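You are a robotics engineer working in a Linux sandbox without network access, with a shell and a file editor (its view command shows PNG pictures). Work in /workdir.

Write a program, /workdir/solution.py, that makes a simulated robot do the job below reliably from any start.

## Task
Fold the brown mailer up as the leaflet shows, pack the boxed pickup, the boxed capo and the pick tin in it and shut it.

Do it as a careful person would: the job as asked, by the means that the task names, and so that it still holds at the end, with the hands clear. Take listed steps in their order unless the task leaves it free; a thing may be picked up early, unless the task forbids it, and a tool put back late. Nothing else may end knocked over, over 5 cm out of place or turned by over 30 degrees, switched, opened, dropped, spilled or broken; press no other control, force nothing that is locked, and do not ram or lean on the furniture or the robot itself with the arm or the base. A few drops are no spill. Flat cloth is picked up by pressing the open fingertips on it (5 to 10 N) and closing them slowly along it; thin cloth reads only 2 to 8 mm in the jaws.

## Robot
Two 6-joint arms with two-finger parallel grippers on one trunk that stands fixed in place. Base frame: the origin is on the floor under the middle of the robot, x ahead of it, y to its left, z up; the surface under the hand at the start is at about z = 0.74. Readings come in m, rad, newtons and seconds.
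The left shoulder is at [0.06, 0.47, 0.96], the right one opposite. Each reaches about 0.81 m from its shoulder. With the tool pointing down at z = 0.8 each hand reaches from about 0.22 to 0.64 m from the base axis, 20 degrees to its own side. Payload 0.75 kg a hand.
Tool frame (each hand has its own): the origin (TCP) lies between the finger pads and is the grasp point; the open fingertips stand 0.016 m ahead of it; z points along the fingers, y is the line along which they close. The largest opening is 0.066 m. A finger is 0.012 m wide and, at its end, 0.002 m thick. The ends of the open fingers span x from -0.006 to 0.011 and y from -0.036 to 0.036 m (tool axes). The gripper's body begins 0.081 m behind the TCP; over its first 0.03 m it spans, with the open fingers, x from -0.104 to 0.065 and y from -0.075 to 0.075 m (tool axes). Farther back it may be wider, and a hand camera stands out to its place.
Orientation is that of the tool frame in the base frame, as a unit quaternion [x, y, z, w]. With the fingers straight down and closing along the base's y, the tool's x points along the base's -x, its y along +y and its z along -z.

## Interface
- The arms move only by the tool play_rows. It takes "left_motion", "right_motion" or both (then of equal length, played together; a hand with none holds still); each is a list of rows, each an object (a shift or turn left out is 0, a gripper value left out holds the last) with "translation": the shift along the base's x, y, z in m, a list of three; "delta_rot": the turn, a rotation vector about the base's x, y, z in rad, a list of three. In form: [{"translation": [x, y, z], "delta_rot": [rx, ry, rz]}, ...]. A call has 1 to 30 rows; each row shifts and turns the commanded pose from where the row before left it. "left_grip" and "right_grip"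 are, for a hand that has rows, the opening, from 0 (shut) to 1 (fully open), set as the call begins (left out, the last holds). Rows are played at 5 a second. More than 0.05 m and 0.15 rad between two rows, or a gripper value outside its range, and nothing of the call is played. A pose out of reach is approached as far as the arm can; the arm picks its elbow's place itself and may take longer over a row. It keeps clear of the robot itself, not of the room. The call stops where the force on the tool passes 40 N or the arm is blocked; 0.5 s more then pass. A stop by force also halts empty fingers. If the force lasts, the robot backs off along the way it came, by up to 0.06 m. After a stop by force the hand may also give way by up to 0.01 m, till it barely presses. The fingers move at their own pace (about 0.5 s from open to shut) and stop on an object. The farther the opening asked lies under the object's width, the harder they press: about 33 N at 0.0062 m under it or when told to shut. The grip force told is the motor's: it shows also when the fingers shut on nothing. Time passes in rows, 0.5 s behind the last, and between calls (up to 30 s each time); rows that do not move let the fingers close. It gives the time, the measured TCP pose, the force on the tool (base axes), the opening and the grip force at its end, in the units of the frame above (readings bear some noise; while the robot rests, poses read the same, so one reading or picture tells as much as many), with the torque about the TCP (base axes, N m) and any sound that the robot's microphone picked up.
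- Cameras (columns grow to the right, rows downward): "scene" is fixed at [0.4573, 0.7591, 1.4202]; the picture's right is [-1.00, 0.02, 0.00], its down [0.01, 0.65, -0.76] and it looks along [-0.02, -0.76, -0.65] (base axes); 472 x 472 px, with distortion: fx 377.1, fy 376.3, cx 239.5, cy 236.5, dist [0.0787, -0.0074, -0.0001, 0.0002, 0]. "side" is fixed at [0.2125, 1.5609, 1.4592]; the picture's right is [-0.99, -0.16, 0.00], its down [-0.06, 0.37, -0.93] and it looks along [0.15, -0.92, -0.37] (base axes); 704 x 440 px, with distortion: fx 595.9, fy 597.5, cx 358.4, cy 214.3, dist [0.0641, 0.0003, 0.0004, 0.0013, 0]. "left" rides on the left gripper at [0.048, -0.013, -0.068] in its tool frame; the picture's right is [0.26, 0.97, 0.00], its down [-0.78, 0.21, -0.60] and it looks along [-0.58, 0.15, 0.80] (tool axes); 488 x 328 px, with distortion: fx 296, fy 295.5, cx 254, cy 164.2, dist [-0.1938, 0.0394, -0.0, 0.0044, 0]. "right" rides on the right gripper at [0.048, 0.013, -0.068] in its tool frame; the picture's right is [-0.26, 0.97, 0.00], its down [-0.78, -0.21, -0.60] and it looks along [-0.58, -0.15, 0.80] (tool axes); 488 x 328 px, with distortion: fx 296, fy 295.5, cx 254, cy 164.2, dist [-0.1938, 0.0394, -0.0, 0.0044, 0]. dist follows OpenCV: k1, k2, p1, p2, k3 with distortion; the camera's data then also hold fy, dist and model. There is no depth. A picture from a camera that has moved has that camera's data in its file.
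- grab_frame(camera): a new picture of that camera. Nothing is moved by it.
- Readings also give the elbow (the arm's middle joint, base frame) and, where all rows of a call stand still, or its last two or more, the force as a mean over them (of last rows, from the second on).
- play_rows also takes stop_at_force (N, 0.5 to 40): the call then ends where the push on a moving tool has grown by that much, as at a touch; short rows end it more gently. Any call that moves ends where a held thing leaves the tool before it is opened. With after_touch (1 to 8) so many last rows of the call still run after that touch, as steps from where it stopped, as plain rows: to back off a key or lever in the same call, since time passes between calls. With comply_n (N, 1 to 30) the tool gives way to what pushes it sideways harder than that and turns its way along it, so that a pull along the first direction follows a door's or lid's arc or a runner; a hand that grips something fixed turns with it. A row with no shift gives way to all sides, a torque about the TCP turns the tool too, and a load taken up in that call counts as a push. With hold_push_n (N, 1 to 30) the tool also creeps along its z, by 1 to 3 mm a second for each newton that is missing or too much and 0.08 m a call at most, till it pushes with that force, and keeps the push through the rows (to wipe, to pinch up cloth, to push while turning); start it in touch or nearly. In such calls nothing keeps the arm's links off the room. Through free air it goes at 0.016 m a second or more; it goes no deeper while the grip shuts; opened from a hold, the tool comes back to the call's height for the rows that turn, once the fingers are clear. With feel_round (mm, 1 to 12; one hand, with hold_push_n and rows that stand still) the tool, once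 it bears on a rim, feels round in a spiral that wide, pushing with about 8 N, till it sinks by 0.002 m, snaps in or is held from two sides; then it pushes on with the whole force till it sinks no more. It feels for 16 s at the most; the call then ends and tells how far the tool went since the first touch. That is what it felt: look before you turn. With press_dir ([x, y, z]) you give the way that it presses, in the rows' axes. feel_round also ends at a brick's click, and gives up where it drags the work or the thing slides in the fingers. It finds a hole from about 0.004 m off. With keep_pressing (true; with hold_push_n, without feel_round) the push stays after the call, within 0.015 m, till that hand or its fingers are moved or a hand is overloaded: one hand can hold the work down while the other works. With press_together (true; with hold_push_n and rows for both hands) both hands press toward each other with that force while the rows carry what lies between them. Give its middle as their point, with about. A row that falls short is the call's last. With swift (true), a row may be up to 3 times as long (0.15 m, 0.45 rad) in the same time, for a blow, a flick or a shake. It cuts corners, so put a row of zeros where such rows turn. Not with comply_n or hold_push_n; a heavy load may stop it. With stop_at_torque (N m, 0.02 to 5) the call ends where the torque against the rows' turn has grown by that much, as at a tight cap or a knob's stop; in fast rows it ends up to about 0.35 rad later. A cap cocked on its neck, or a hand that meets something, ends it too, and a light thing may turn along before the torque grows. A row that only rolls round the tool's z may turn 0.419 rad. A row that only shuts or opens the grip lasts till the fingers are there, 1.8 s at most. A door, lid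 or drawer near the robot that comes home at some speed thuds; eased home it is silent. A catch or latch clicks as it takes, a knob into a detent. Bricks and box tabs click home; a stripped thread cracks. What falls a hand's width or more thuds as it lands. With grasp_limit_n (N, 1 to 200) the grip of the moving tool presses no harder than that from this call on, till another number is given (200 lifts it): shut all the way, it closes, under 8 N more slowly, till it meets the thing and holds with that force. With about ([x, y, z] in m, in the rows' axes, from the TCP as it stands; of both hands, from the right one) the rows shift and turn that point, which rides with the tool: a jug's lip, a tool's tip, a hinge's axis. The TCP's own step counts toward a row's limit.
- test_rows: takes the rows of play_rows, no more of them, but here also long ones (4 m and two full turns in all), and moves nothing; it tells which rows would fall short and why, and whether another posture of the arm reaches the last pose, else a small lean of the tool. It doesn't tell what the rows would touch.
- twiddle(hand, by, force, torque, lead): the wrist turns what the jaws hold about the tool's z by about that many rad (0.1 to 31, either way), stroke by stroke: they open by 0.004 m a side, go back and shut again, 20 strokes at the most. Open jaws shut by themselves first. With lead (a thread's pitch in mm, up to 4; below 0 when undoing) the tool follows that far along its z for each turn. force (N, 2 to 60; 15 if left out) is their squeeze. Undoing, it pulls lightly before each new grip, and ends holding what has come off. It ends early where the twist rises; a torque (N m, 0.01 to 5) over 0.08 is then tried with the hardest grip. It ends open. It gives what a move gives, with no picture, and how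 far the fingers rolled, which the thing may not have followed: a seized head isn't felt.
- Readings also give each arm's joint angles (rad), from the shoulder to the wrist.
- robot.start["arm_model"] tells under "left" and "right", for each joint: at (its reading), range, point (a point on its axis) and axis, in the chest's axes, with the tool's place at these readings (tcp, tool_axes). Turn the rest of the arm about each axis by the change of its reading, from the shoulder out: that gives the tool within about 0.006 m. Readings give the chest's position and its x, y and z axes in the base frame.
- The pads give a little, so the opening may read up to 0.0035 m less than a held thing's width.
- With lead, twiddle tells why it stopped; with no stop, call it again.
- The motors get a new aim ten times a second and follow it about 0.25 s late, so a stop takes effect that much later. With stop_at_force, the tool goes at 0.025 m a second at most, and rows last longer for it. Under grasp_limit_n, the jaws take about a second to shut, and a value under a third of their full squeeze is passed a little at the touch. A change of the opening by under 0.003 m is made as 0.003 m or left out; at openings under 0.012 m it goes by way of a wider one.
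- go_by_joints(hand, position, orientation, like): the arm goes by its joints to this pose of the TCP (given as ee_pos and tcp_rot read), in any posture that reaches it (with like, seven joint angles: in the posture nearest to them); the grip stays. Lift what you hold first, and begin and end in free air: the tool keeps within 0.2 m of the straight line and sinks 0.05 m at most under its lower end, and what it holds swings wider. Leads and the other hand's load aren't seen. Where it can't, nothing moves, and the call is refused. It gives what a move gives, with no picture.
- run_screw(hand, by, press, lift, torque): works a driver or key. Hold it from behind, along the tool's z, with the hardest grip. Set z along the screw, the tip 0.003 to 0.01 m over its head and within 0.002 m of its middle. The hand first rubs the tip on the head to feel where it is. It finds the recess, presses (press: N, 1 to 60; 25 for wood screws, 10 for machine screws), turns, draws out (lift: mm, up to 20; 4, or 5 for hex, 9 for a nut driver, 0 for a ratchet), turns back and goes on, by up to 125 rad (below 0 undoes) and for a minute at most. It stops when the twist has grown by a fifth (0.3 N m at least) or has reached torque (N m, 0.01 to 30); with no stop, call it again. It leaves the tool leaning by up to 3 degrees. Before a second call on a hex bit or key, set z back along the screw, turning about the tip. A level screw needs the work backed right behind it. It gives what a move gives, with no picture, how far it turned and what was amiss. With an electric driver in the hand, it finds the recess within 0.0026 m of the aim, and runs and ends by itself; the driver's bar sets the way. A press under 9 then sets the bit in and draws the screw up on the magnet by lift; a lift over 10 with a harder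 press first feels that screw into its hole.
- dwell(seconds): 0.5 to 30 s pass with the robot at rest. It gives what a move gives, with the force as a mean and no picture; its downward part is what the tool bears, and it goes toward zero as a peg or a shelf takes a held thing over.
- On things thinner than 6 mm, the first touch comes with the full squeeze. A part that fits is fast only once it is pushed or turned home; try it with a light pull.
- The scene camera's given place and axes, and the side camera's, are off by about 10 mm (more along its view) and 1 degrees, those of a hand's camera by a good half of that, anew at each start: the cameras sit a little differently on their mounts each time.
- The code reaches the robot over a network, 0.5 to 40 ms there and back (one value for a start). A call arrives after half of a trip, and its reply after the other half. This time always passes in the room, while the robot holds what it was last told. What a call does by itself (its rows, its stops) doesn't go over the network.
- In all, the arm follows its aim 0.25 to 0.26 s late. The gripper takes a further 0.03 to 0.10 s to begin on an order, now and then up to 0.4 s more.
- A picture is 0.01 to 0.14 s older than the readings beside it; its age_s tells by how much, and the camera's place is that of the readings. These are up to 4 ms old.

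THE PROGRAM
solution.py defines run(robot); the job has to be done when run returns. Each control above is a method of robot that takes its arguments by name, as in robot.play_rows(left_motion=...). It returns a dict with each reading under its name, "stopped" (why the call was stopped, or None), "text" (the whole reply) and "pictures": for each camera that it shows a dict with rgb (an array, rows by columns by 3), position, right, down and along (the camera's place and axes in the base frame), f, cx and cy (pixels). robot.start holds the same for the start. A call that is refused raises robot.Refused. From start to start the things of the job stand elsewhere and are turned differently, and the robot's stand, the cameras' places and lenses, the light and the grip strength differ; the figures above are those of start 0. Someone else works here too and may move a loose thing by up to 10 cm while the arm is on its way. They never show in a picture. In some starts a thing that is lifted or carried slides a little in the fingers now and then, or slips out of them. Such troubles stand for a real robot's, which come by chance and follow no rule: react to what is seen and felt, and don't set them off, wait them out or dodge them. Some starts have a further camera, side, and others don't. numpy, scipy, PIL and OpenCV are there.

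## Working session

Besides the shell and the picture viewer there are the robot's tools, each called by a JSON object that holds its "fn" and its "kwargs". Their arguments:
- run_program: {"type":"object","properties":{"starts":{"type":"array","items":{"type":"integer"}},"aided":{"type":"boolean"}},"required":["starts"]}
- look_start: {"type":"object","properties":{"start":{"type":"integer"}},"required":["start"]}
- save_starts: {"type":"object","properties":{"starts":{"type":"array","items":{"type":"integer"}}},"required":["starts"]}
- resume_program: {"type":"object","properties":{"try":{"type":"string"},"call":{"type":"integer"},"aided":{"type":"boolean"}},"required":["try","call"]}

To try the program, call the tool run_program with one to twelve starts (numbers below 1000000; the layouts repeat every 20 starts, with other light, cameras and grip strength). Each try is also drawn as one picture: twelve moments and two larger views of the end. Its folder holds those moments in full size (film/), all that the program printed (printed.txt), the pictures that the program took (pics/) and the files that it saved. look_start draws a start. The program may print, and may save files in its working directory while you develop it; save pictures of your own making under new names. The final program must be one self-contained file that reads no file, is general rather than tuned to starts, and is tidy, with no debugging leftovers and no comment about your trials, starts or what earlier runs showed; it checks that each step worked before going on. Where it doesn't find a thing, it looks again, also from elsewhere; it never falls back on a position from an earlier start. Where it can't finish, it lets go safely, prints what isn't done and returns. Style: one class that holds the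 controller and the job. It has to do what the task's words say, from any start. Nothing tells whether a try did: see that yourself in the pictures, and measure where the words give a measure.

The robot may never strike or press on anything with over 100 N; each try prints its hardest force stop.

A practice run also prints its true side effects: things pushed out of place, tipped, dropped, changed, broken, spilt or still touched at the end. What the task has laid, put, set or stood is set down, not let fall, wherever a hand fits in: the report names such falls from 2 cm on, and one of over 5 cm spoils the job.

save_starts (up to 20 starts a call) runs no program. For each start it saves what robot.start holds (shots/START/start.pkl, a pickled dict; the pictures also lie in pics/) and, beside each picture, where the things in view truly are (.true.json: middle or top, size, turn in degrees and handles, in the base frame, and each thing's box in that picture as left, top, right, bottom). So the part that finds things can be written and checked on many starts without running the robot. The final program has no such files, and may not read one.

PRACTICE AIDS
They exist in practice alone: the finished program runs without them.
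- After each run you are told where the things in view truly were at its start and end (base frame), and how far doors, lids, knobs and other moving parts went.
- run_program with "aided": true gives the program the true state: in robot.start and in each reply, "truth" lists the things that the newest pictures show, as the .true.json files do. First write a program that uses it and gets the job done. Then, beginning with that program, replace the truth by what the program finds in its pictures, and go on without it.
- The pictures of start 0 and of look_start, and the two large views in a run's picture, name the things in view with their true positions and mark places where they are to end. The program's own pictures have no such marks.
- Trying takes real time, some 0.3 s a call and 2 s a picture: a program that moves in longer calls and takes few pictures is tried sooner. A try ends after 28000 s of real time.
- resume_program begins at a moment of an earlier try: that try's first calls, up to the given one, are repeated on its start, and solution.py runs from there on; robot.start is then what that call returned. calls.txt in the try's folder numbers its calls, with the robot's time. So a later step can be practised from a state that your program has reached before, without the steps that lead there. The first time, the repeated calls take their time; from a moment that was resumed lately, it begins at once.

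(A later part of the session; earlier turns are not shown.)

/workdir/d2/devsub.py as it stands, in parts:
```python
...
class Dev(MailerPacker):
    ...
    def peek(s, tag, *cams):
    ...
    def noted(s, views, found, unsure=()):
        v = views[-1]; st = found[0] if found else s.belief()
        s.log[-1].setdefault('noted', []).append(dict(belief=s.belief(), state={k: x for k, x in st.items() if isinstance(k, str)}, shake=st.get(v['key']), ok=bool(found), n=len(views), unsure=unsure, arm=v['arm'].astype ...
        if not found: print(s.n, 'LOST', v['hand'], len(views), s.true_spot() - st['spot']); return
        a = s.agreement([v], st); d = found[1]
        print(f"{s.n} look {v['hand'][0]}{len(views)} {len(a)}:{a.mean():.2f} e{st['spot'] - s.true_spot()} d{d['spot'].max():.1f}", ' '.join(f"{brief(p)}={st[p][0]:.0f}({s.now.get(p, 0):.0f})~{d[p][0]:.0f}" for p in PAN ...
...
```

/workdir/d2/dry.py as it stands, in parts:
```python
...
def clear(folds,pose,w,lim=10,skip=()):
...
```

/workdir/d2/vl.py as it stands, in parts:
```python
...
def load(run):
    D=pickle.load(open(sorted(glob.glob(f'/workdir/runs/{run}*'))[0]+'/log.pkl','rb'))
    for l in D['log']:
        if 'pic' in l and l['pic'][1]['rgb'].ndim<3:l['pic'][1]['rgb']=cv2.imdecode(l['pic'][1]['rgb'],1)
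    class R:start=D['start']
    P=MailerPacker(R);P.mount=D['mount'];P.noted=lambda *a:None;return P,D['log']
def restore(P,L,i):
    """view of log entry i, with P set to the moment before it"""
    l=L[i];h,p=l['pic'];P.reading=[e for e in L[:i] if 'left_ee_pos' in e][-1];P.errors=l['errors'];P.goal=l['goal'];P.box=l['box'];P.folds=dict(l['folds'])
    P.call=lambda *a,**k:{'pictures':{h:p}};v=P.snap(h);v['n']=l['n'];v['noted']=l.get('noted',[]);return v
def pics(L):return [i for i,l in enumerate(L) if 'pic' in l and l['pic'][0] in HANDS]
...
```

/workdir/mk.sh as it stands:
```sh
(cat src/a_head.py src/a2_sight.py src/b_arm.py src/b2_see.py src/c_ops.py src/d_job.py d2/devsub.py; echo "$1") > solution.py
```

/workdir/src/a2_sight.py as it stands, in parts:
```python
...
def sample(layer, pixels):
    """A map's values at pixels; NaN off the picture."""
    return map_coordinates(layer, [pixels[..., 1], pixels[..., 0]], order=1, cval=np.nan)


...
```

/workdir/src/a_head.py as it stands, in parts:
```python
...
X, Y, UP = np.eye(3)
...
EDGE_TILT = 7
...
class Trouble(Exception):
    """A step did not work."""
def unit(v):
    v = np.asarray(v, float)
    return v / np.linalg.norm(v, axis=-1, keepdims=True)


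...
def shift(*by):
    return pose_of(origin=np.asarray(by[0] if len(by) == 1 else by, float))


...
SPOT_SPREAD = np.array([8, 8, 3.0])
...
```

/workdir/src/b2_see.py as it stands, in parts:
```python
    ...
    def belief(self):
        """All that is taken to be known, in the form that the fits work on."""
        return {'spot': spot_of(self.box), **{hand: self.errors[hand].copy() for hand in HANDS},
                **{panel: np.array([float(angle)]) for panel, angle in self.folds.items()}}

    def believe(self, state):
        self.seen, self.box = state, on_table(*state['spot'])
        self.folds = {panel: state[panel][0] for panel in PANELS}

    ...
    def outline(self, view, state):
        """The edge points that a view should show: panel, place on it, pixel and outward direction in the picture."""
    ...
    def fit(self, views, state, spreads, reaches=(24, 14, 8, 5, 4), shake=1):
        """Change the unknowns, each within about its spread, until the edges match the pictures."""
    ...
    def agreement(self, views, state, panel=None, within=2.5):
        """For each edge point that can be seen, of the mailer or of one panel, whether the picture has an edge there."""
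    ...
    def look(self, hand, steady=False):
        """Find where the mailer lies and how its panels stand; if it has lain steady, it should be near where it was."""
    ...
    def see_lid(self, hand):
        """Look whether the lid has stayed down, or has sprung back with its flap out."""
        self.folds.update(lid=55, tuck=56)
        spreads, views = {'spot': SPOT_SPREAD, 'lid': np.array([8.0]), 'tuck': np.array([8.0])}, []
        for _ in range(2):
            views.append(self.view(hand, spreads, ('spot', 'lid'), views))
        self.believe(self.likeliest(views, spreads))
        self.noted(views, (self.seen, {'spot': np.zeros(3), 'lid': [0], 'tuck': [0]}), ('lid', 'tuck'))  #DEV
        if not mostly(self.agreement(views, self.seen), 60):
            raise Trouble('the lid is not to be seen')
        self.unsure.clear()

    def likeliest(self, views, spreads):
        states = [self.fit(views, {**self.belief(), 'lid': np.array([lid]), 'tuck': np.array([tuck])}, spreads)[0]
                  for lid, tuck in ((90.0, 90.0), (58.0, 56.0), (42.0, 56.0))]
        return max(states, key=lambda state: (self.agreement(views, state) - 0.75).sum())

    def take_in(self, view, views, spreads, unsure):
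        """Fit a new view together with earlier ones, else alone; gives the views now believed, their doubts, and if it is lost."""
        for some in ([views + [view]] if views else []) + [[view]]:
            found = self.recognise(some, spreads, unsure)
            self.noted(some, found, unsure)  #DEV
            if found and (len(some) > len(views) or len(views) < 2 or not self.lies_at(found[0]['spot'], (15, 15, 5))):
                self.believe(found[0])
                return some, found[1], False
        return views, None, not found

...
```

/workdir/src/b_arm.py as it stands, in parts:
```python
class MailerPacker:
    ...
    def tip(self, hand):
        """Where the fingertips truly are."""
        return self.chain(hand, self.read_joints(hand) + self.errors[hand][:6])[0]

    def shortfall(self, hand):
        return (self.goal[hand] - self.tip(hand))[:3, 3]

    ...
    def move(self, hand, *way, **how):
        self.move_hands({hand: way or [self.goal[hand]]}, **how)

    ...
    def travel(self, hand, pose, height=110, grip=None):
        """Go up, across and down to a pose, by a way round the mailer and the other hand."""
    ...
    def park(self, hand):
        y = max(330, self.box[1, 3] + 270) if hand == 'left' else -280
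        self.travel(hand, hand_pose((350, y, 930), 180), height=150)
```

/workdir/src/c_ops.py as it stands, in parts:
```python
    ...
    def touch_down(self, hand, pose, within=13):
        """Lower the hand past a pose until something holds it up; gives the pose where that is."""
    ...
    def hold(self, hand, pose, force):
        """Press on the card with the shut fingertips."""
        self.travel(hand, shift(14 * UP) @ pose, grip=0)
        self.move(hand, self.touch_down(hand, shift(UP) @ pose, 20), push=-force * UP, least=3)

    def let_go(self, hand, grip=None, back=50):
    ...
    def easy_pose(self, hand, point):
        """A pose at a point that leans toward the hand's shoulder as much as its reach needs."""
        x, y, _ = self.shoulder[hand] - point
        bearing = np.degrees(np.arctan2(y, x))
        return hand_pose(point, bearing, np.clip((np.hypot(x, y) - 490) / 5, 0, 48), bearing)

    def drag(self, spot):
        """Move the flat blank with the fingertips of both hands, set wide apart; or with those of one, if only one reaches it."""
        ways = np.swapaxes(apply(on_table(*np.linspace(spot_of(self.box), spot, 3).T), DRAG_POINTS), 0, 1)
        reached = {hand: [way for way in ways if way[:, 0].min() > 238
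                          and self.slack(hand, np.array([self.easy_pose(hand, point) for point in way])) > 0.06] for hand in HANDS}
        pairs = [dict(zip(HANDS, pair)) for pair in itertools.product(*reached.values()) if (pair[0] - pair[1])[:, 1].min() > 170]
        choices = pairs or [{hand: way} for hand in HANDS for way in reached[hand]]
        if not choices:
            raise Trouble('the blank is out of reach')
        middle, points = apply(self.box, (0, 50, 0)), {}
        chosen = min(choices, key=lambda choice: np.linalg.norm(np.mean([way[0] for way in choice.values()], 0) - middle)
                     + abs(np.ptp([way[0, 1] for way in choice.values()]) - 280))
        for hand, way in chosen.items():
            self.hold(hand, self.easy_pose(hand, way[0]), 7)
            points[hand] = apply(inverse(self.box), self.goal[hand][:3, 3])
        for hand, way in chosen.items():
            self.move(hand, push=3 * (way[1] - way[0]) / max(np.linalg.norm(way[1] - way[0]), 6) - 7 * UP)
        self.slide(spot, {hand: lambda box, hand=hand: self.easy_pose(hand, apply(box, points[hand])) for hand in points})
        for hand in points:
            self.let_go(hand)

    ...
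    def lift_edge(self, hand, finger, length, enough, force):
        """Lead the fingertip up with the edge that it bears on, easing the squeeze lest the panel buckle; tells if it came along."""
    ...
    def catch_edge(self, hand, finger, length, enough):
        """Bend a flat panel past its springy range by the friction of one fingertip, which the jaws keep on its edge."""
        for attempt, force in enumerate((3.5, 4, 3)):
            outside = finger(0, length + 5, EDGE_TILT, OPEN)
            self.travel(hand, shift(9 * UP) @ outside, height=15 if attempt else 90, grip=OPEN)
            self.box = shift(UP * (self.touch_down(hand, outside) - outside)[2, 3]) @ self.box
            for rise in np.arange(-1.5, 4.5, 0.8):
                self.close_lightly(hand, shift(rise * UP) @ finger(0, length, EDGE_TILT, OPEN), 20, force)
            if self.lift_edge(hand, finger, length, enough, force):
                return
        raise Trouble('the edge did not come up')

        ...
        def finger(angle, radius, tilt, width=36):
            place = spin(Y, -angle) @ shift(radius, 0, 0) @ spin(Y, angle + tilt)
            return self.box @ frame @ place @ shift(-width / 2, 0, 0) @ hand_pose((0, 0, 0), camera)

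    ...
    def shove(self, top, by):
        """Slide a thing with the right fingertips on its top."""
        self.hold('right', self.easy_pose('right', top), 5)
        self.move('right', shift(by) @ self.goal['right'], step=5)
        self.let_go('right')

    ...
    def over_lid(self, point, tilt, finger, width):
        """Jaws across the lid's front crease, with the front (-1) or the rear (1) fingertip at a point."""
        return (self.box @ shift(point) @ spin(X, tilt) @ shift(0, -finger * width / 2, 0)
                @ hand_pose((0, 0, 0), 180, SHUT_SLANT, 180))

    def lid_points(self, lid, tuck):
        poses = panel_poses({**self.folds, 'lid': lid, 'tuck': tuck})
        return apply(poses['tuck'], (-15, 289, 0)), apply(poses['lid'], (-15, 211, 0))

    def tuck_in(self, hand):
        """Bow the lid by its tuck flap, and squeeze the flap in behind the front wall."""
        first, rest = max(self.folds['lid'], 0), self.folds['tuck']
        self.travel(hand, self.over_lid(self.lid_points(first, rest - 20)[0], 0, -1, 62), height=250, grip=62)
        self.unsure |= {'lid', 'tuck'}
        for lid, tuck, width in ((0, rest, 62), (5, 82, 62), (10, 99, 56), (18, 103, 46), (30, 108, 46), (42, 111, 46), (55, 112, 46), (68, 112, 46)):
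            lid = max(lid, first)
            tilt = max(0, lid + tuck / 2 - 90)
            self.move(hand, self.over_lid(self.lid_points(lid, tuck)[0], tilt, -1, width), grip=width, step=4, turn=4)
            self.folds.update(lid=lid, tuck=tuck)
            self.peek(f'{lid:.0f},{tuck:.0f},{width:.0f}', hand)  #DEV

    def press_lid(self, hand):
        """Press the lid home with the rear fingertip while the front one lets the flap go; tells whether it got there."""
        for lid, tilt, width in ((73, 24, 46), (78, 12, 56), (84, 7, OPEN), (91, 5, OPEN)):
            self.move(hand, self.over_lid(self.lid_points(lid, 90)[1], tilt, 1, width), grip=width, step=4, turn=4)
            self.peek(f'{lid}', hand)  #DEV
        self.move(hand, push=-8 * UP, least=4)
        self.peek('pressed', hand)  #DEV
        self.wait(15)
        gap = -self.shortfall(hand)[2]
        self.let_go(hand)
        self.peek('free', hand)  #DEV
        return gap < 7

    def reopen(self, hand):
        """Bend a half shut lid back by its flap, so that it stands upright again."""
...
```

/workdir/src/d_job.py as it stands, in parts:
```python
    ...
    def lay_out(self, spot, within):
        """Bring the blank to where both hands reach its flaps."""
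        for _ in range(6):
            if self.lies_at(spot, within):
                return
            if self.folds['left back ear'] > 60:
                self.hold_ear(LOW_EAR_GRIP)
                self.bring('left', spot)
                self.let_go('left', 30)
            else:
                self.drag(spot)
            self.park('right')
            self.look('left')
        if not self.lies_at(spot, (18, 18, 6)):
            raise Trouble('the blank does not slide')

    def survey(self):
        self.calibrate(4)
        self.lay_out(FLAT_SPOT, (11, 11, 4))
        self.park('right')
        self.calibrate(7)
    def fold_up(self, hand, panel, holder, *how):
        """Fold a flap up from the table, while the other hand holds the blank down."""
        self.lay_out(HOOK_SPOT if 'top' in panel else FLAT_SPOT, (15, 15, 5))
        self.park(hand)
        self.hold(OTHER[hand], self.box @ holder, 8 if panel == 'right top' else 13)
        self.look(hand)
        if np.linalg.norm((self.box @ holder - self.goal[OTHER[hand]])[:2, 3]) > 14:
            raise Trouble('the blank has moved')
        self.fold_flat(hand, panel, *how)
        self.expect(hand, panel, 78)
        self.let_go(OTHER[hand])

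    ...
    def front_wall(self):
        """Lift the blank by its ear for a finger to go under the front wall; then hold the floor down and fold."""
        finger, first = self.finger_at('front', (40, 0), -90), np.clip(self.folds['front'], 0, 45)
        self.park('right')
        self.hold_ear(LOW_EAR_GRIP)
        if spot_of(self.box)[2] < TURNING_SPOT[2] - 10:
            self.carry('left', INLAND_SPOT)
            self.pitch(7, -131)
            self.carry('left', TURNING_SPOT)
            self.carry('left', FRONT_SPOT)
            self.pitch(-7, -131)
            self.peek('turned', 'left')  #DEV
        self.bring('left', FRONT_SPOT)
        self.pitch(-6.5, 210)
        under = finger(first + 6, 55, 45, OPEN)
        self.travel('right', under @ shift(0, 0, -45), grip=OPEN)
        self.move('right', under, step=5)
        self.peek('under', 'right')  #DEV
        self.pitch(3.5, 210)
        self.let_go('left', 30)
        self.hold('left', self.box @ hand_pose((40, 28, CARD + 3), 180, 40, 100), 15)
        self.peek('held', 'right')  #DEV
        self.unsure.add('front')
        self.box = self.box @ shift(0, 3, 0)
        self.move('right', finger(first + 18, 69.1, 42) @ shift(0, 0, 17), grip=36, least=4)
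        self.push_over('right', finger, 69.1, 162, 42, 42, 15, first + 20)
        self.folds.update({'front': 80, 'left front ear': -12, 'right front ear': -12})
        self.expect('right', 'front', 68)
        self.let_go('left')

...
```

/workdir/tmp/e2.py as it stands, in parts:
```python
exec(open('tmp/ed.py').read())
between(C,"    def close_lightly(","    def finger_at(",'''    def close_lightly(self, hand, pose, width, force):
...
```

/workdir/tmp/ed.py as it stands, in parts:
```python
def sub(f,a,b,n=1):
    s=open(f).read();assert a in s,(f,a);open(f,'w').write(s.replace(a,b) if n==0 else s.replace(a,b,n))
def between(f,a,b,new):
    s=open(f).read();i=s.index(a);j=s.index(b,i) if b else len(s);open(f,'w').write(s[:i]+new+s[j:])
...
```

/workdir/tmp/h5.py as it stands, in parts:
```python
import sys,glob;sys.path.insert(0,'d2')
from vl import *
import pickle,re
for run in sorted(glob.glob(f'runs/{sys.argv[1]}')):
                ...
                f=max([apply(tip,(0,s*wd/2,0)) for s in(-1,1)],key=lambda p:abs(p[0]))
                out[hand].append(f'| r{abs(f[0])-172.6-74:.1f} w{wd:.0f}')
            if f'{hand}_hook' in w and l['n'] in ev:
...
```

View /workdir/tmp/a.png

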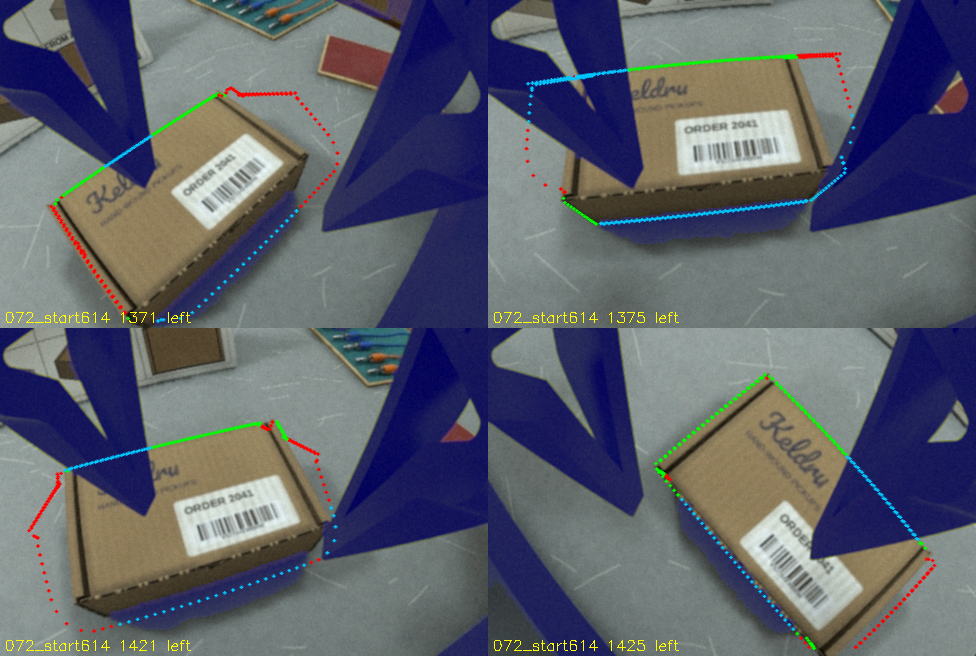

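```bash
cd /workdir; cat > tmp/l3.py <<'E'
import sys,glob;sys.path.insert(0,'d2')
from vl import *
for run in sorted(glob.glob('runs/072_*')):
    P,L=load(run[5:]);I=[i for i in pics(L) if 'see_lid' in L[i]['where']]
    for a,b in zip(I[::2],I[1::2]):
        for i in pics(L):
            if a-60<i<a and L[i]['pic'][0]=='left' and 'tag' not in L[i]:restore(P,L,i)
        V=[restore(P,L,a),restore(P,L,b)];spreads={'spot':SPOT_SPREAD,'lid':np.array([8.]),'tuck':np.array([8.])}
        out=[]
        for lid,tuck in((90.,90.),(58.,56.),(42.,56.)):
            st=P.fit(V,{**P.belief(),'lid':np.array([lid]),'tuck':np.array([tuck])},spreads)[0];g=P.agreement(V,st)
            ins=[]
            for v in V:
                pa,pt,px,no=P.outline(v,st);w=sample(v['warmth'],px-9*no);ins+=list(w[~np.isnan(w)]>np.nanmedian(v['warmth'])+.08)
            out.append(f"L{st['lid'][0]:.0f} {len(g)}:{g.mean():.2f} in{np.mean(ins):.2f}")
        print(run[-3:],L[b]['n'],round(V[1]['noted'][-1]['now']['lid']),*out,sep=' | ')
E
python tmp/l3.py
```

```text
402 | 1292 | 91 | L92 472:0.93 in1.00 | L66 468:0.83 in0.90 | L47 438:0.70 in0.75
406 | 1084 | 91 | L89 337:0.93 in1.00 | L69 378:0.77 in0.94 | L41 312:0.62 in0.64
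518 | 1049 | 91 | L92 293:0.98 in1.00 | L73 371:0.64 in0.77 | L47 288:0.63 in0.76
519 | 1032 | 91 | L89 382:0.95 in1.00 | L73 457:0.72 in0.85 | L44 394:0.70 in0.83
604 | 1030 | 91 | L92 365:1.00 in1.00 | L74 426:0.73 in0.84 | L46 371:0.51 in0.67
605 | 1102 | 55 | L92 361:0.58 in0.88 | L57 396:0.93 in0.83 | L45 322:0.55 in0.75
605 | 1183 | 55 | L89 410:0.47 in0.71 | L56 310:0.95 in0.78 | L39 313:0.47 in0.61
605 | 1262 | 56 | L90 298:0.44 in0.87 | L57 291:0.97 in0.97 | L49 265:0.51 in0.74
605 | 1342 | 50 | L90 349:0.51 in0.89 | L51 336:0.88 in0.82 | L51 336:0.88 in0.82
605 | 1422 | 57 | L93 405:0.53 in0.79 | L58 411:0.97 in0.75 | L58 411:0.97 in0.75
605 | 1502 | 57 | L91 362:0.51 in0.88 | L59 361:0.98 in0.84 | L54 394:0.64 in0.75
607 | 1259 | 44 | L87 477:0.18 in0.60 | L57 460:0.15 in0.67 | L48 393:0.17 in0.63
607 | 1339 | 55 | L91 388:0.53 in0.97 | L55 387:0.99 in0.95 | L46 377:0.59 in0.80
607 | 1419 | 55 | L89 374:0.61 in0.91 | L56 330:0.93 in0.93 | L46 316:0.72 in0.80
609 | 1054 | 91 | L90 461:0.84 in1.00 | L60 444:0.67 in0.87 | L47 439:0.75 in0.92
610 | 1090 | 91 | L89 379:0.85 in1.00 | L69 395:0.70 in0.80 | L46 406:0.70 in0.81
613 | 1436 | 91 | L90 423:0.82 in1.00 | L68 399:0.68 in0.84 | L45 443:0.67 in0.79
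614 | 1375 | 91 | L90 300:0.65 in0.99 | L60 308:0.65 in0.79 | L45 325:0.69 in0.81
614 | 1425 | 91 | L87 317:0.69 in0.94 | L74 367:0.57 in0.78 | L63 328:0.45 in0.64
614 | 1475 | 91 | L91 341:0.66 in0.98 | L72 395:0.58 in0.94 | L43 386:0.51 in0.70
614 | 1522 | 91 | L89 335:0.67 in0.98 | L75 388:0.57 in0.87 | L44 380:0.57 in0.75
614 | 1568 | 91 | L90 326:0.71 in0.99 | L73 373:0.60 in0.91 | L41 351:0.59 in0.77
```

```bash
cd /workdir; cat tmp/g2.py; python tmp/g2.py '072_*' 2>&1 | cut -c1-260 | head -40
```

```text
import sys,pickle,glob,numpy as np
np.set_printoptions(precision=0,suppress=True,linewidth=200)
for s in sys.argv[1:]:
  L=pickle.load(open(glob.glob(f'runs/{s}')[0]+'/log.pkl','rb'))['log'];print(s)
  for n in ('boxed pickup','boxed capo','pick tin','red goods board'):
    last=None;out=[]
    for l in L:
        T={t['name']:t for t in l.get('truth') or []}
        if n in T:
            p=np.array(T[n]['centre'])*1000
            if p[2]>765 or p[1]>20:continue
            if last is None or np.abs(p-last).max()>3: last=p;out.append(f"{l['n']}{[w for w in l['where'] if w not in('move','move_hands','play','call','peek','snap','wait')][-1]}:{p}{T[n]['yaw']:.0f}")
    if len(out)>1:print('  ',n,' '.join(out[:7]))
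072_*
   boxed capo 1anchor:[ 250. -116.  758.]80 822pick:[ 255. -116.  758.]80
```

```bash
cd /workdir; sed -i "s/\[w for w in l\['where'\] if w not in('move','move_hands','play','call','peek','snap','wait')\]\[-1\]/'.'.join([w for w in l['where'] if w not in('move','move_hands','play','call','peek','snap','wait','succeeds','run')][-3:])/" tmp/g2.py; python tmp/g2.py $(ls runs | grep 072_) 2>&1 | cut -c1-420 | head -40
```

```text
072_start402
   boxed pickup 1go_home.anchor:[605. -84. 760.]132 859pack.pick.shove:[ 580. -100.  760.]132
   pick tin 1go_home.anchor:[ 548. -135.  757.]132 915pack.pick:[ 551. -133.  763.]133 917pack.pick.let_go:[ 549. -135.  757.]133 918pack.pick.let_go:[ 545. -137.  757.]134 929pick.make_room.shove:[ 532. -148.  757.]134 1052pack.pick:[ 536. -146.  757.]134
072_start406
   boxed pickup 1go_home.anchor:[ 313. -288.  760.]-73 810pack.pick:[ 304. -291.  760.]-74
   boxed capo 1go_home.anchor:[ 461. -244.  758.]-73 856pack.pick:[ 456. -244.  759.]-74
   pick tin 1go_home.anchor:[ 387. -266.  757.]-73 903pack.pick:[ 379. -267.  757.]-75
072_start511
072_start518
   boxed capo 1go_home.anchor:[ 250. -116.  758.]80 822pack.pick:[ 255. -116.  758.]80
072_start519
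072_start604
   boxed pickup 1go_home.anchor:[428. -61. 760.]154 425front_wall.carry.slide:[437. -70. 760.]151 530bring.carry.slide:[464. -99. 760.]139 757pack.pick:[ 461. -104.  760.]140
   boxed capo 1go_home.anchor:[ 361. -200.  758.]154 425front_wall.carry.slide:[ 362. -204.  758.]151 530bring.carry.slide:[ 363. -216.  758.]139
   pick tin 1go_home.anchor:[ 395. -130.  757.]154 425front_wall.carry.slide:[ 400. -137.  757.]151 530bring.carry.slide:[ 413. -158.  757.]139
   red goods board 2go_home.anchor:[ 396. -129.  744.]154 433front_wall.travel:[ 401. -136.  744.]151 545look.view.travel:[ 415. -157.  744.]139
072_start605
072_start607
   boxed capo 1go_home.anchor:[ 449. -107.  758.]-51 1031pack.pick:[ 445. -109.  759.]-53
   pick tin 1go_home.anchor:[ 389. -155.  757.]-51 1077pack.pick:[ 385. -158.  757.]-52
072_start609
   pick tin 1go_home.anchor:[ 300. -275.  757.]-35 872pack.pick:[ 297. -280.  757.]-35
072_start610
072_start613
   pick tin 1go_home.anchor:[ 434. -286.  757.]-87 1195pack.pick:[ 425. -287.  757.]-88
   red goods board 1go_home.anchor:[ 432. -286.  744.]-87 1195pack.pick:[ 419. -287.  744.]-88
072_start614
   boxed pickup 1go_home.anchor:[ 414. -248.  760.]113 1087pack.pick:[ 409. -250.  760.]114
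   boxed capo 1go_home.anchor:[ 273. -308.  758.]113 1143pack.pick:[ 268. -309.  758.]113
   pick tin 1go_home.anchor:[ 344. -278.  757.]113 1187pack.pick:[ 340. -279.  757.]113
```

```bash
cd /workdir; rm -rf src_bak7; cp -r src src_bak7; cat > tmp/e1.py <<'E'
exec(open('tmp/ed.py').read())
sub(C,'''        """Press on the card with the shut fingertips."""
        self.travel(hand, shift(14 * UP) @ pose, grip=0)
        self.move(hand, self.touch_down(hand, shift(UP) @ pose, 20), push=-force * UP, least=3)
''','''        """Press on the card with the shut fingertips, harder and harder until a force is read."""
        self.travel(hand, shift(14 * UP) @ pose, grip=0)
        pose = self.touch_down(hand, shift(UP) @ pose, 20)
        for push in np.arange(0.55 * force, force + 8, 2):
            self.move(hand, pose, push=-push * UP, least=3)
            if self.reading[hand + '_contact_force'][2] > force - 1.5:
                break
''')
sub(C,'''self.easy_pose(hand, way[0]), 7)''','''self.easy_pose(hand, way[0]), 10)''')
sub(C,'''self.move(hand, push=3 * (way[1] - way[0]) / max(np.linalg.norm(way[1] - way[0]), 6) - 7 * UP)''',
 '''self.move(hand, push=self.push[hand] + 3 * (way[1] - way[0]) / max(np.linalg.norm(way[1] - way[0]), 6))''')
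sub(C,'''self.easy_pose('right', top), 5)''','''self.easy_pose('right', top), 8)''')
sub(J,'''self.box @ holder, 8 if panel == 'right top' else 13)''','''self.box @ holder, 18)''')
sub(J,'''180, 40, 100), 15)''','''180, 40, 100), 20)''')
sub(C,'''            if self.lift_edge(hand, finger, length, enough, force):
                return
''','''            edge = finger(0, length, EDGE_TILT, self.width(hand))
            inward = unit((edge - outside)[:3, 3] * (1, 1, 0))
            slid = (self.tip(hand) - edge)[:3, 3] @ inward
            self.line.append(f'slid{slid:.1f}')  #DEV
            if slid > 10:
                raise Trouble('the edge is not where it was seen')
            if self.lift_edge(hand, finger, length, enough, force):
                self.box = shift(slid * inward) @ self.box
                return
''')
between(B,'''        self.believe(self.likeliest(views, spreads))''','''    def take_in(''','''        states = [self.fit(views, {**self.belief(), 'lid': np.array([lid]), 'tuck': np.array([tuck])}, spreads)[0]
                  for lid, tuck in ((90.0, 90.0), (58.0, 56.0), (42.0, 56.0))]
        scores = [agreed.sum() / max(len(agreed), 60) + 0.1 * (state['lid'][0] > 80)
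                  for state in states for agreed in [self.agreement(views, state)]]
        self.noted(views, (states[np.argmax(scores)], {'spot': np.zeros(3), 'lid': [0], 'tuck': [0]}), ('lid', 'tuck'))  #DEV
        if max(scores) < 0.7:
            raise Trouble('the lid is not to be seen')
        self.believe(states[np.argmax(scores)])
        self.unsure.clear()

''')
between(C,'''    def tuck_in(self, hand):''','''    def press_lid(''','''    def tuck_in(self, hand, narrow):
        """Bow the lid by its tuck flap, and squeeze the flap in behind the front wall."""
        first, rest = self.folds['lid'], self.folds['tuck']
        self.travel(hand, self.over_lid(self.lid_points(first, rest - 20)[0], 0, -1, 62), height=250, grip=62)
        self.unsure |= {'lid', 'tuck'}
        for lid, tuck, width in ((0, rest, 62), (5, 82, 62), (10, 99, 56), (18, 103, 46),
                                 (30, 108, narrow), (42, 111, narrow), (55, 112, narrow), (68, 112, narrow)):
            lid = max(lid + min(first, 0) * max(1 - lid / 42, 0), first)
            tilt = max(0, lid + tuck / 2 - 90)
            self.move(hand, self.over_lid(self.lid_points(lid, tuck)[0], tilt, -1, width), grip=width, step=4, turn=4)
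            self.folds.update(lid=lid, tuck=tuck)
            self.peek(f'{lid:.0f},{tuck:.0f},{width:.0f}', hand)  #DEV
            if self.shortfall(hand)[2] < -15:
                self.folds['tuck'] = rest
                raise Trouble('the lid does not come down')

''')
sub(J,'''        self.park('right')
        self.look('left', steady=True)
        if 20 < self.folds['lid'] < 66:
            self.folds['tuck'] = 56
            self.reopen('left')
            self.look('left')
        if self.folds['lid'] < 66:
            self.tuck_in('left')
''','''        """Shut the lid. One that has been bent back again is limp, so its flap needs a narrower squeeze."""
        self.park('right')
        self.unsure.add('lid')
        self.look('left', steady=True)
        limp = 20 < self.folds['lid'] < 66
        if limp:
            self.folds['tuck'] = 56
            self.reopen('left')
            self.look('left')
        if self.folds['lid'] < 66:
            self.tuck_in('left', 40 if limp else 46)
''')
E
cat tmp/ed.py; python tmp/e1.py; grep -n "def finger_at" -A14 src/c_ops.py | head -3; grep -n "ranges = " src/b2_see.py
```

```text
def sub(f,a,b,n=1):
    s=open(f).read();assert a in s,(f,a);open(f,'w').write(s.replace(a,b) if n==0 else s.replace(a,b,n))
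def between(f,a,b,new):
    s=open(f).read();i=s.index(a);j=s.index(b,i) if b else len(s);open(f,'w').write(s[:i]+new+s[j:])
H,S,A,B,C,J,D='src/a_head.py','src/a2_sight.py','src/b_arm.py','src/b2_see.py','src/c_ops.py','src/d_job.py','d2/devsub.py'
147:    def finger_at(self, panel, along, camera):
148-        """A function that puts the outer finger at an angle and a radius from a flat panel's crease."""
149-        _, point, way, _ = PANELS[panel]
131:        ranges = [np.arange(-3.0, GREATEST_FOLDS.get(panel.split()[-1], 115), 4.5) for panel in panels]
```

```bash
cd /workdir; cat > tmp/e2.py <<'E'
exec(open('tmp/ed.py').read())
sub(C,'''            edge = finger(0, length, EDGE_TILT, self.width(hand))
            inward = unit((edge - outside)[:3, 3] * (1, 1, 0))
            slid = (self.tip(hand) - edge)[:3, 3] @ inward
''','''            inward = (finger(0, 0, 0) - finger(0, 1, 0))[:3, 3]
            slid = (self.tip(hand) - finger(0, length, EDGE_TILT, self.width(hand)))[:3, 3] @ inward
''')
E
python tmp/e2.py; sed -e 's/_hook/_back_ear/g; s/-172.6-74/-100-58.5/' tmp/h5.py > tmp/h6.py; python tmp/h6.py '072_*'
```

```text
402     L | r-3.1 w40 c0 u0     R | r-4.1 w53 c-2 u-4
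406     L | r-3.8 w39 c-1 u-1     R | r-2.0 w54 c1 u-3
511     L | r-0.6 w48 c1 u1     R | r-0.3 w59 c0 u-4
518     L | r-3.6 w41 c-1 u-1     R | r-4.5 w52 c-1 u-5
519     L | r-0.6 w48 c1 u1     R | r0.2 w59 c1 u-2
604     L | r-1.4 w44 c2 u2     R | r0.2 w60 c0 u-1
605     L | r-2.7 w43 c-1 u-1     R | r-2.9 w54 c-3 u-5
607     L | r-1.8 w43 c0 u0     R | r-2.2 w56 c-0 u-0
609     L | r-3.4 w39 c-1 u-1     R | r-3.3 w54 c-0 u-0
610     L | r-1.7 w43 c1 u1     R | r-0.5 w57 c-0 u-5
613     L | r-3.7 w36 c-0 u-0     R | r-3.4 w56 c-2 u-11 | r-3.0 w52 c-1 u-1
614     L | r0.0 w43 c6 u6     R | r-2.2 w52 c-1 u-6
```

```bash
cd /workdir; cat > tmp/e3.py <<'E'
exec(open('tmp/ed.py').read())
sub(C,'self.box = shift(slid * inward) @ self.box','self.box = shift((slid - 1) * inward) @ self.box')
E
python tmp/e3.py; grep -l INJECT runs/072_*/out.txt; python - <<'E'
import pickle
for s in (613,610):
    D=pickle.load(open(f'/workdir/runs/072_start{s}/log.pkl','rb'));print([t['centre'] for t in D['start']['truth'] if t['name']=='brown mailer'])
E
sh mk.sh "INJECT={}"; timeout 550 python d2/dry.py 2>&1 | tail -25 | cut -c1-200
```

```text
runs/072_start605/out.txt
runs/072_start607/out.txt
runs/072_start613/out.txt
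[[0.318, 0.037, 0.741]]
[[0.364, 0.234, 0.741]]
right_back_ear/fold_up/fold_flat r  (24, 'rail', 'rail') 
back_wall/travel~ r   f-:F=10
right_side/roll r   house:T=8 cam:F=3 house:L=8 house:RW=8 rail:RI=0
left_side/roll l   house:T=8 house:L=8 house:LW=8 rail:LI=0
left_side/let_go l   house:L=8 house:LW=8
left_side/let_go r   cam:F=1 cam:RFE=3 cam:RO=1 rail:RT=6 cam:RI=6
wing/fold_wing/travel~ l   f-:LW=10
wing/fold_wing l   rail:LW=0
wing/fold_wing/travel~ r   f+:RW=10
wing/fold_wing r   rail:RW=0
calls 725
```

```bash
cd /workdir; awk '/^CHECK 16 /{f=1} f' runs/072_start613/out.txt | cut -c1-120 | head -24; sh mk.sh "INJECT={(307,240):['tuck'],(318,37):['tuck'],(364,234):['left roll'],(287,144):['tuck']}"
```

```text
CHECK 16 1385 t=2118 [388. 129. -90.] B=90 F=90 RO=90 RBE=90 LBE=90 LO=90 RT=85 RFE=90 LFE=90 LT=82 LI=97 LW=98 T=56 RI=
1391 look l1 257:0.98 e[1.4 0.3 0.1] d1.3 
1395 0,56,62: box[ 0. -1. -0.] L=1 T=61 w61.9 e[-0. -2. -1.]
1397 5,82,62: box[ 0. -1. -0.] L=6 T=84 w61.9 e[-1.  0.  1.]
1399 10,99,56: box[ 0. -1. -0.] L=10 T=99 w55.9 e[-1.  0.  3.]
1401 18,103,46: box[ 0. -1. -0.] L=14 T=104 w46.2 e[-0.  1.  4.]
1403 30,108,46: box[ 0. -1. -0.] L=26 T=107 w47.1 e[0. 0. 6.]
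1405 42,111,46: box[ 1. -1. -0.] L=38 T=110 w47.3 e[ 1. -0.  7.]
1407 55,112,46: box[ 1. -1. -0.] L=53 T=112 w47.3 e[ 1. -2.  3.]
1409 68,112,46: box[ 0.  1. -0.] L=69 T=109 w46.9 e[ 1. -2.  0.]
INJECT tuck 1409
1414 73: box[ 0.  5. -1.] L=75 T=102 w46.4 e[ 1.  0. -0.]
1416 78: box[ 0.  5. -1.] L=79 T=99 w56.7 e[-1.  3.  0.]
1418 84: box[ 0.  4. -1.] L=85 T=94 w66.0 e[-1.  4. -0.]
1420 91: box[ 0.  4. -1.] L=91 T=88 w65.5 e[-1.  3.  1.]
1422 pressed: box[ 0.  4. -1.]  w66.0 e[-2.  2.  1.]
1426 free: box[-1.  4. -1.]  w65.7 e[-0.  0. -1.]
1436 look l2 189:0.75 e[-0.5  0.8 -0. ] d0.0 L=90(91)~0 T=90(88)~0
CHECK 17 1437 t=2197 [392. 130. -91.] B=91 F=89 RO=90 RBE=90 LBE=90 LO=90 L=91 RT=85 RFE=90 LFE=90 LT=82 LI=97 LW=98 T=8
1448 end: box[1. 0. 0.] 
```

{"fn": "run_program", "kwargs": {"starts": [511,614,605,519,610,707,700,701,703,708,712,717], "aided": true}}

```text
start 511: the program ran to its end; ended at 1749 s after 1070 calls; force stops 0; side effects: none; picture: runs/073_start511/film.png
truly, at the start (base frame, m): brown mailer middle [0.321, 0.233, 0.741], turned -106.0 degrees; boxed pickup middle [0.342, -0.241, 0.76], turned -25.0 degrees; brown mailer inside top [0.325, 0.232, 0.743], turned -106.0 degrees; boxed capo middle [0.406, -0.101, 0.758], turned -25.0 degrees; pick tin middle [0.374, -0.171, 0.757], turned -25.0 degrees; brown mailer back wall middle [0.413, 0.206, 0.741], turned to -0.0 degrees (shut 90.0, open 0.0); brown mailer left back ear middle [0.448, 0.329, 0.741], turned to 0.0 degrees (shut 90.0, open 0.0); red goods board middle [0.373, -0.173, 0.744], turned -25.0 degrees; brown mailer left outer wall middle [0.36, 0.366, 0.741], turned to 0.0 degrees (shut 90.0, open 0.0); brown mailer lid middle [0.503, 0.18, 0.741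], turned to -0.0 degrees (shut 90.0, open 0.0); brown mailer left lid wing middle [0.537, 0.292, 0.741], turned to 0.0 degrees (shut 90.0, open 0.0); brown mailer left wall top middle [0.371, 0.402, 0.741], turned to 0.0 degrees (shut 90.0, open 0.0); brown mailer left inner wall middle [0.381, 0.438, 0.741], turned to 0.0 degrees (shut 90.0, open 0.0); brown mailer right back ear middle [0.375, 0.084, 0.741], turned to 0.0 degrees (shut 90.0, open 0.0); brown mailer front wall middle [0.229, 0.261, 0.741], turned to 0.0 degrees (shut 90.0, open 0.0); brown mailer left front ear middle [0.266, 0.383, 0.741], turned to -0.0 degrees (shut 90.0, open 0.0)
truly, at the end (base frame, m): brown mailer middle [0.383, 0.126, 0.741], turned -91.0 degrees; boxed pickup middle [0.391, 0.122, 0.754], turned 178.0 degrees; brown mailer inside top [0.387, 0.126, 0.743], turned -91.0 degrees; boxed capo middle [0.387, 0.068, 0.752], turned 179.0 degrees; pick tin middle [0.385, 0.182, 0.751], turned -179.0 degrees; brown mailer left wall top middle [0.384, 0.226, 0.811], turned to 81.4 degrees (shut 90.0, open 0.0); red goods board middle [0.372, -0.175, 0.744], turned -25.0 degrees; brown mailer left outer wall middle [0.384, 0.23, 0.776], turned to 89.7 degrees (shut 90.0, open 0.0); brown mailer left front ear middle [0.35, 0.227, 0.775], turned to 89.6 degrees (shut 90.0, open 0.0); brown mailer left inner wall middle [0.384, 0.223, 0.778], turned to 97.9 degrees (shut 90.0, open 0.0); brown mailer left lid wing middle [0.385, 0.215, 0.783], turned to 97.0 degrees (shut 90.0, open 0.0); brown mailer left back ear middle [0.417, 0.226, 0.774], turned to 89.6 degrees (shut 90.0, open 0.0); orange patch cord middle [0.569, -0.264, 0.752]; orange jack plug middle [0.552, -0.146, 0.756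], turned -179.0 degrees; brown mailer lid middle [0.383, 0.126, 0.808], turned to 91.1 degrees (shut 90.0, open 0.0); brown mailer front wall middle [0.321, 0.127, 0.776], turned to 89.2 degrees (shut 90.0, open 0.0)
truly, parts that move: brown mailer back wall turns from 90 (shut) to 0 (open) degrees: -0 at the start, -0.5 to 92.2 on the way, 91.1 at the end; brown mailer left back ear turns from 90 (shut) to 0 (open) degrees: 0 at the start, 0 to 151.4 on the way, 89.6 at the end; brown mailer left outer wall turns from 90 (shut) to 0 (open) degrees: 0 at the start, -0.1 to 90.4 on the way, 89.7 at the end; brown mailer lid turns from 90 (shut) to 0 (open) degrees: -0 at the start, -2.8 to 91.1 on the way, 91.1 at the end; brown mailer left lid wing turns from 90 (shut) to 0 (open) degrees: 0 at the start, 0 to 163.3 on the way, 97 at the end; brown mailer left wall top turns from 90 (shut) to 0 (open) degrees: 0 at the start, 0 to 155.8 on the way, 81.4 at the end; brown mailer left inner wall turns from 90 (shut) to 0 (open) degrees: 0 at the start, 0 to 109.7 on the way, 97.9 at the end; brown mailer right back ear turns from 90 (shut) to 0 (open) degrees: 0 at the start, 0 to 153 on the way, 89.5 at the end
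last done: shutting the lid cpu 79

start 614: the program ran to its end; ended at 1766 s after 1075 calls; force stops 0; side effects: none; picture: runs/073_start614/film.png
truly, at the start (base frame, m): brown mailer middle [0.293, 0.119, 0.741], turned -103.0 degrees; boxed pickup middle [0.414, -0.248, 0.76], turned 113.0 degrees; brown mailer inside top [0.297, 0.118, 0.743], turned -103.0 degrees; boxed capo middle [0.273, -0.308, 0.758], turned 113.0 degrees; pick tin middle [0.344, -0.278, 0.757], turned 113.0 degrees; brown mailer right back ear middle [0.356, -0.026, 0.741], turned to 0.0 degrees (shut 90.0, open 0.0); brown mailer back wall middle [0.386, 0.098, 0.741], turned to -0.0 degrees (shut 90.0, open 0.0); brown mailer right outer wall middle [0.262, -0.015, 0.741], turned to 0.0 degrees (shut 90.0, open 0.0); brown mailer right wall top middle [0.253, -0.052, 0.741], turned to 0.0 degrees (shut 90.0, open 0.0); brown mailer right lid wing middle [0.452, -0.038, 0.741], turned to 0.0 degrees (shut 90.0, open 0.0); orange patch cord middle [0.569, -0.364, 0.752]; brown mailer lid middle [0.478, 0.077, 0.741], turned to -0.0 degrees (shut 90.0, open 0.0); red goods board middle [0.345, -0.277, 0.744], turned 113.0 degrees; brown mailer right inner wall middle [0.245, -0.089, 0.741], turned to 0.0 degrees (shut 90.0, open 0.0); orange jack plug middle [0.552, -0.246, 0.756], turned -179.0 degrees; brown mailer right front ear middle [0.172, 0.016, 0.741], turned to -0.0 degrees (shut 90.0, open 0.0)
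truly, at the end (base frame, m): brown mailer middle [0.38, 0.132, 0.741], turned -90.0 degrees; boxed pickup middle [0.383, 0.125, 0.754], turned 0.0 degrees; brown mailer inside top [0.384, 0.132, 0.743], turned -90.0 degrees; boxed capo middle [0.379, 0.077, 0.752], turned -1.0 degrees; pick tin middle [0.38, 0.185, 0.751], turned 2.0 degrees; red goods board middle [0.345, -0.277, 0.744], turned 113.0 degrees; brown mailer left wall top middle [0.38, 0.232, 0.811], turned to 81.2 degrees (shut 90.0, open 0.0); brown mailer left outer wall middle [0.38, 0.236, 0.776], turned to 89.7 degrees (shut 90.0, open 0.0); brown mailer left front ear middle [0.346, 0.232, 0.775], turned to 89.6 degrees (shut 90.0, open 0.0); brown mailer left inner wall middle [0.38, 0.228, 0.778], turned to 98.1 degrees (shut 90.0, open 0.0); brown mailer left lid wing middle [0.381, 0.221, 0.783], turned to 97.2 degrees (shut 90.0, open 0.0); brown mailer left back ear middle [0.413, 0.232, 0.774], turned to 89.6 degrees (shut 90.0, open 0.0); orange jack plug middle [0.552, -0.246, 0.756], turned -179.0 degrees; orange jack plug middle [0.586, -0.246, 0.756], turned -180.0 degrees; orange patch cord middle [0.569, -0.364, 0.752]; brown mailer lid middle [0.38, 0.132, 0.808], turned to 91.1 degrees (shut 90.0, open 0.0)
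truly, parts that move: brown mailer right back ear turns from 90 (shut) to 0 (open) degrees: 0 at the start, 0 to 151.4 on the way, 89.6 at the end; brown mailer back wall turns from 90 (shut) to 0 (open) degrees: -0 at the start, -0.5 to 92.2 on the way, 91.1 at the end; brown mailer right outer wall turns from 90 (shut) to 0 (open) degrees: 0 at the start, 0 to 90.3 on the way, 89.6 at the end; brown mailer right wall top turns from 90 (shut) to 0 (open) degrees: 0 at the start, 0 to 155.3 on the way, 84.3 at the end; brown mailer right lid wing turns from 90 (shut) to 0 (open) degrees: 0 at the start, -2.5 to 162.3 on the way, 96.3 at the end; brown mailer lid turns from 90 (shut) to 0 (open) degrees: -0 at the start, -3 to 91.1 on the way, 91.1 at the end; brown mailer right inner wall turns from 90 (shut) to 0 (open) degrees: 0 at the start, 0 to 110.4 on the way, 95 at the end; brown mailer right front ear turns from 90 (shut) to 0 (open) degrees: -0 at the start, -36.1 to 147.4 on the way, 89.5 at the end
TROUBLE 181 the edge is not where it was seen ['left_back_ear', 'fold_up', 'fold_flat', 'catch_edge']
last done: shutting the lid cpu 58

start 605: the program ran to its end; ended at 2334 s after 1529 calls; force stops 0; side effects: none; picture: runs/073_start605/film.png
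truly, at the start (base frame, m): brown mailer middle [0.307, 0.24, 0.741], turned -77.0 degrees; boxed pickup middle [0.345, -0.133, 0.76], turned -132.0 degrees; brown mailer inside top [0.311, 0.241, 0.743], turned -77.0 degrees; boxed capo middle [0.46, -0.235, 0.758], turned -132.0 degrees; pick tin middle [0.403, -0.184, 0.757], turned -132.0 degrees; brown mailer right outer wall middle [0.338, 0.105, 0.741], turned to 0.0 degrees (shut 90.0, open 0.0); brown mailer right wall top middle [0.346, 0.068, 0.741], turned to 0.0 degrees (shut 90.0, open 0.0); brown mailer right front ear middle [0.243, 0.095, 0.741], turned to -0.0 degrees (shut 90.0, open 0.0); brown mailer right back ear middle [0.428, 0.136, 0.741], turned to 0.0 degrees (shut 90.0, open 0.0); brown mailer right inner wall middle [0.354, 0.032, 0.741], turned to 0.0 degrees (shut 90.0, open 0.0); brown mailer front wall middle [0.214, 0.219, 0.741], turned to 0.0 degrees (shut 90.0, open 0.0); brown mailer back wall middle [0.401, 0.261, 0.741], turned to -0.0 degrees (shut 90.0, open 0.0); red goods board middle [0.401, -0.183, 0.744], turned -132.0 degrees; brown mailer right lid wing middle [0.519, 0.166, 0.741], turned to 0.0 degrees (shut 90.0, open 0.0); brown mailer lid middle [0.493, 0.281, 0.741], turned to -0.0 degrees (shut 90.0, open 0.0); brown mailer left outer wall middle [0.277, 0.374, 0.741], turned to 0.0 degrees (shut 90.0, open 0.0)
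truly, at the end (base frame, m): brown mailer middle [0.458, 0.113, 0.741], turned -103.0 degrees; boxed pickup middle [0.447, 0.105, 0.754], turned -13.0 degrees; brown mailer inside top [0.462, 0.112, 0.743], turned -103.0 degrees; boxed capo middle [0.435, 0.054, 0.752], turned -13.0 degrees; pick tin middle [0.453, 0.169, 0.751], turned -6.0 degrees; red goods board middle [0.401, -0.183, 0.744], turned -132.0 degrees; brown mailer left lid wing middle [0.473, 0.201, 0.82], turned to 95.9 degrees (shut 90.0, open 0.0); brown mailer left wall top middle [0.48, 0.211, 0.811], turned to 81.8 degrees (shut 90.0, open 0.0); brown mailer left front ear middle [0.448, 0.218, 0.774], turned to 89.6 degrees (shut 90.0, open 0.0); brown mailer tuck flap middle [0.389, 0.129, 0.863], turned to 50.8 degrees (shut 90.0, open 0.0); brown mailer left outer wall middle [0.481, 0.214, 0.776], turned to 89.7 degrees (shut 90.0, open 0.0); brown mailer left inner wall middle [0.48, 0.207, 0.777], turned to 97.6 degrees (shut 90.0, open 0.0); brown mailer left back ear middle [0.513, 0.203, 0.774], turned to 89.6 degrees (shut 90.0, open 0.0); brown mailer front wall middle [0.399, 0.126, 0.776], turned to 90.9 degrees (shut 90.0, open 0.0); brown mailer lid middle [0.467, 0.111, 0.842], turned to 57.3 degrees (shut 90.0, open 0.0); orange patch cord middle [0.619, -0.264, 0.752]
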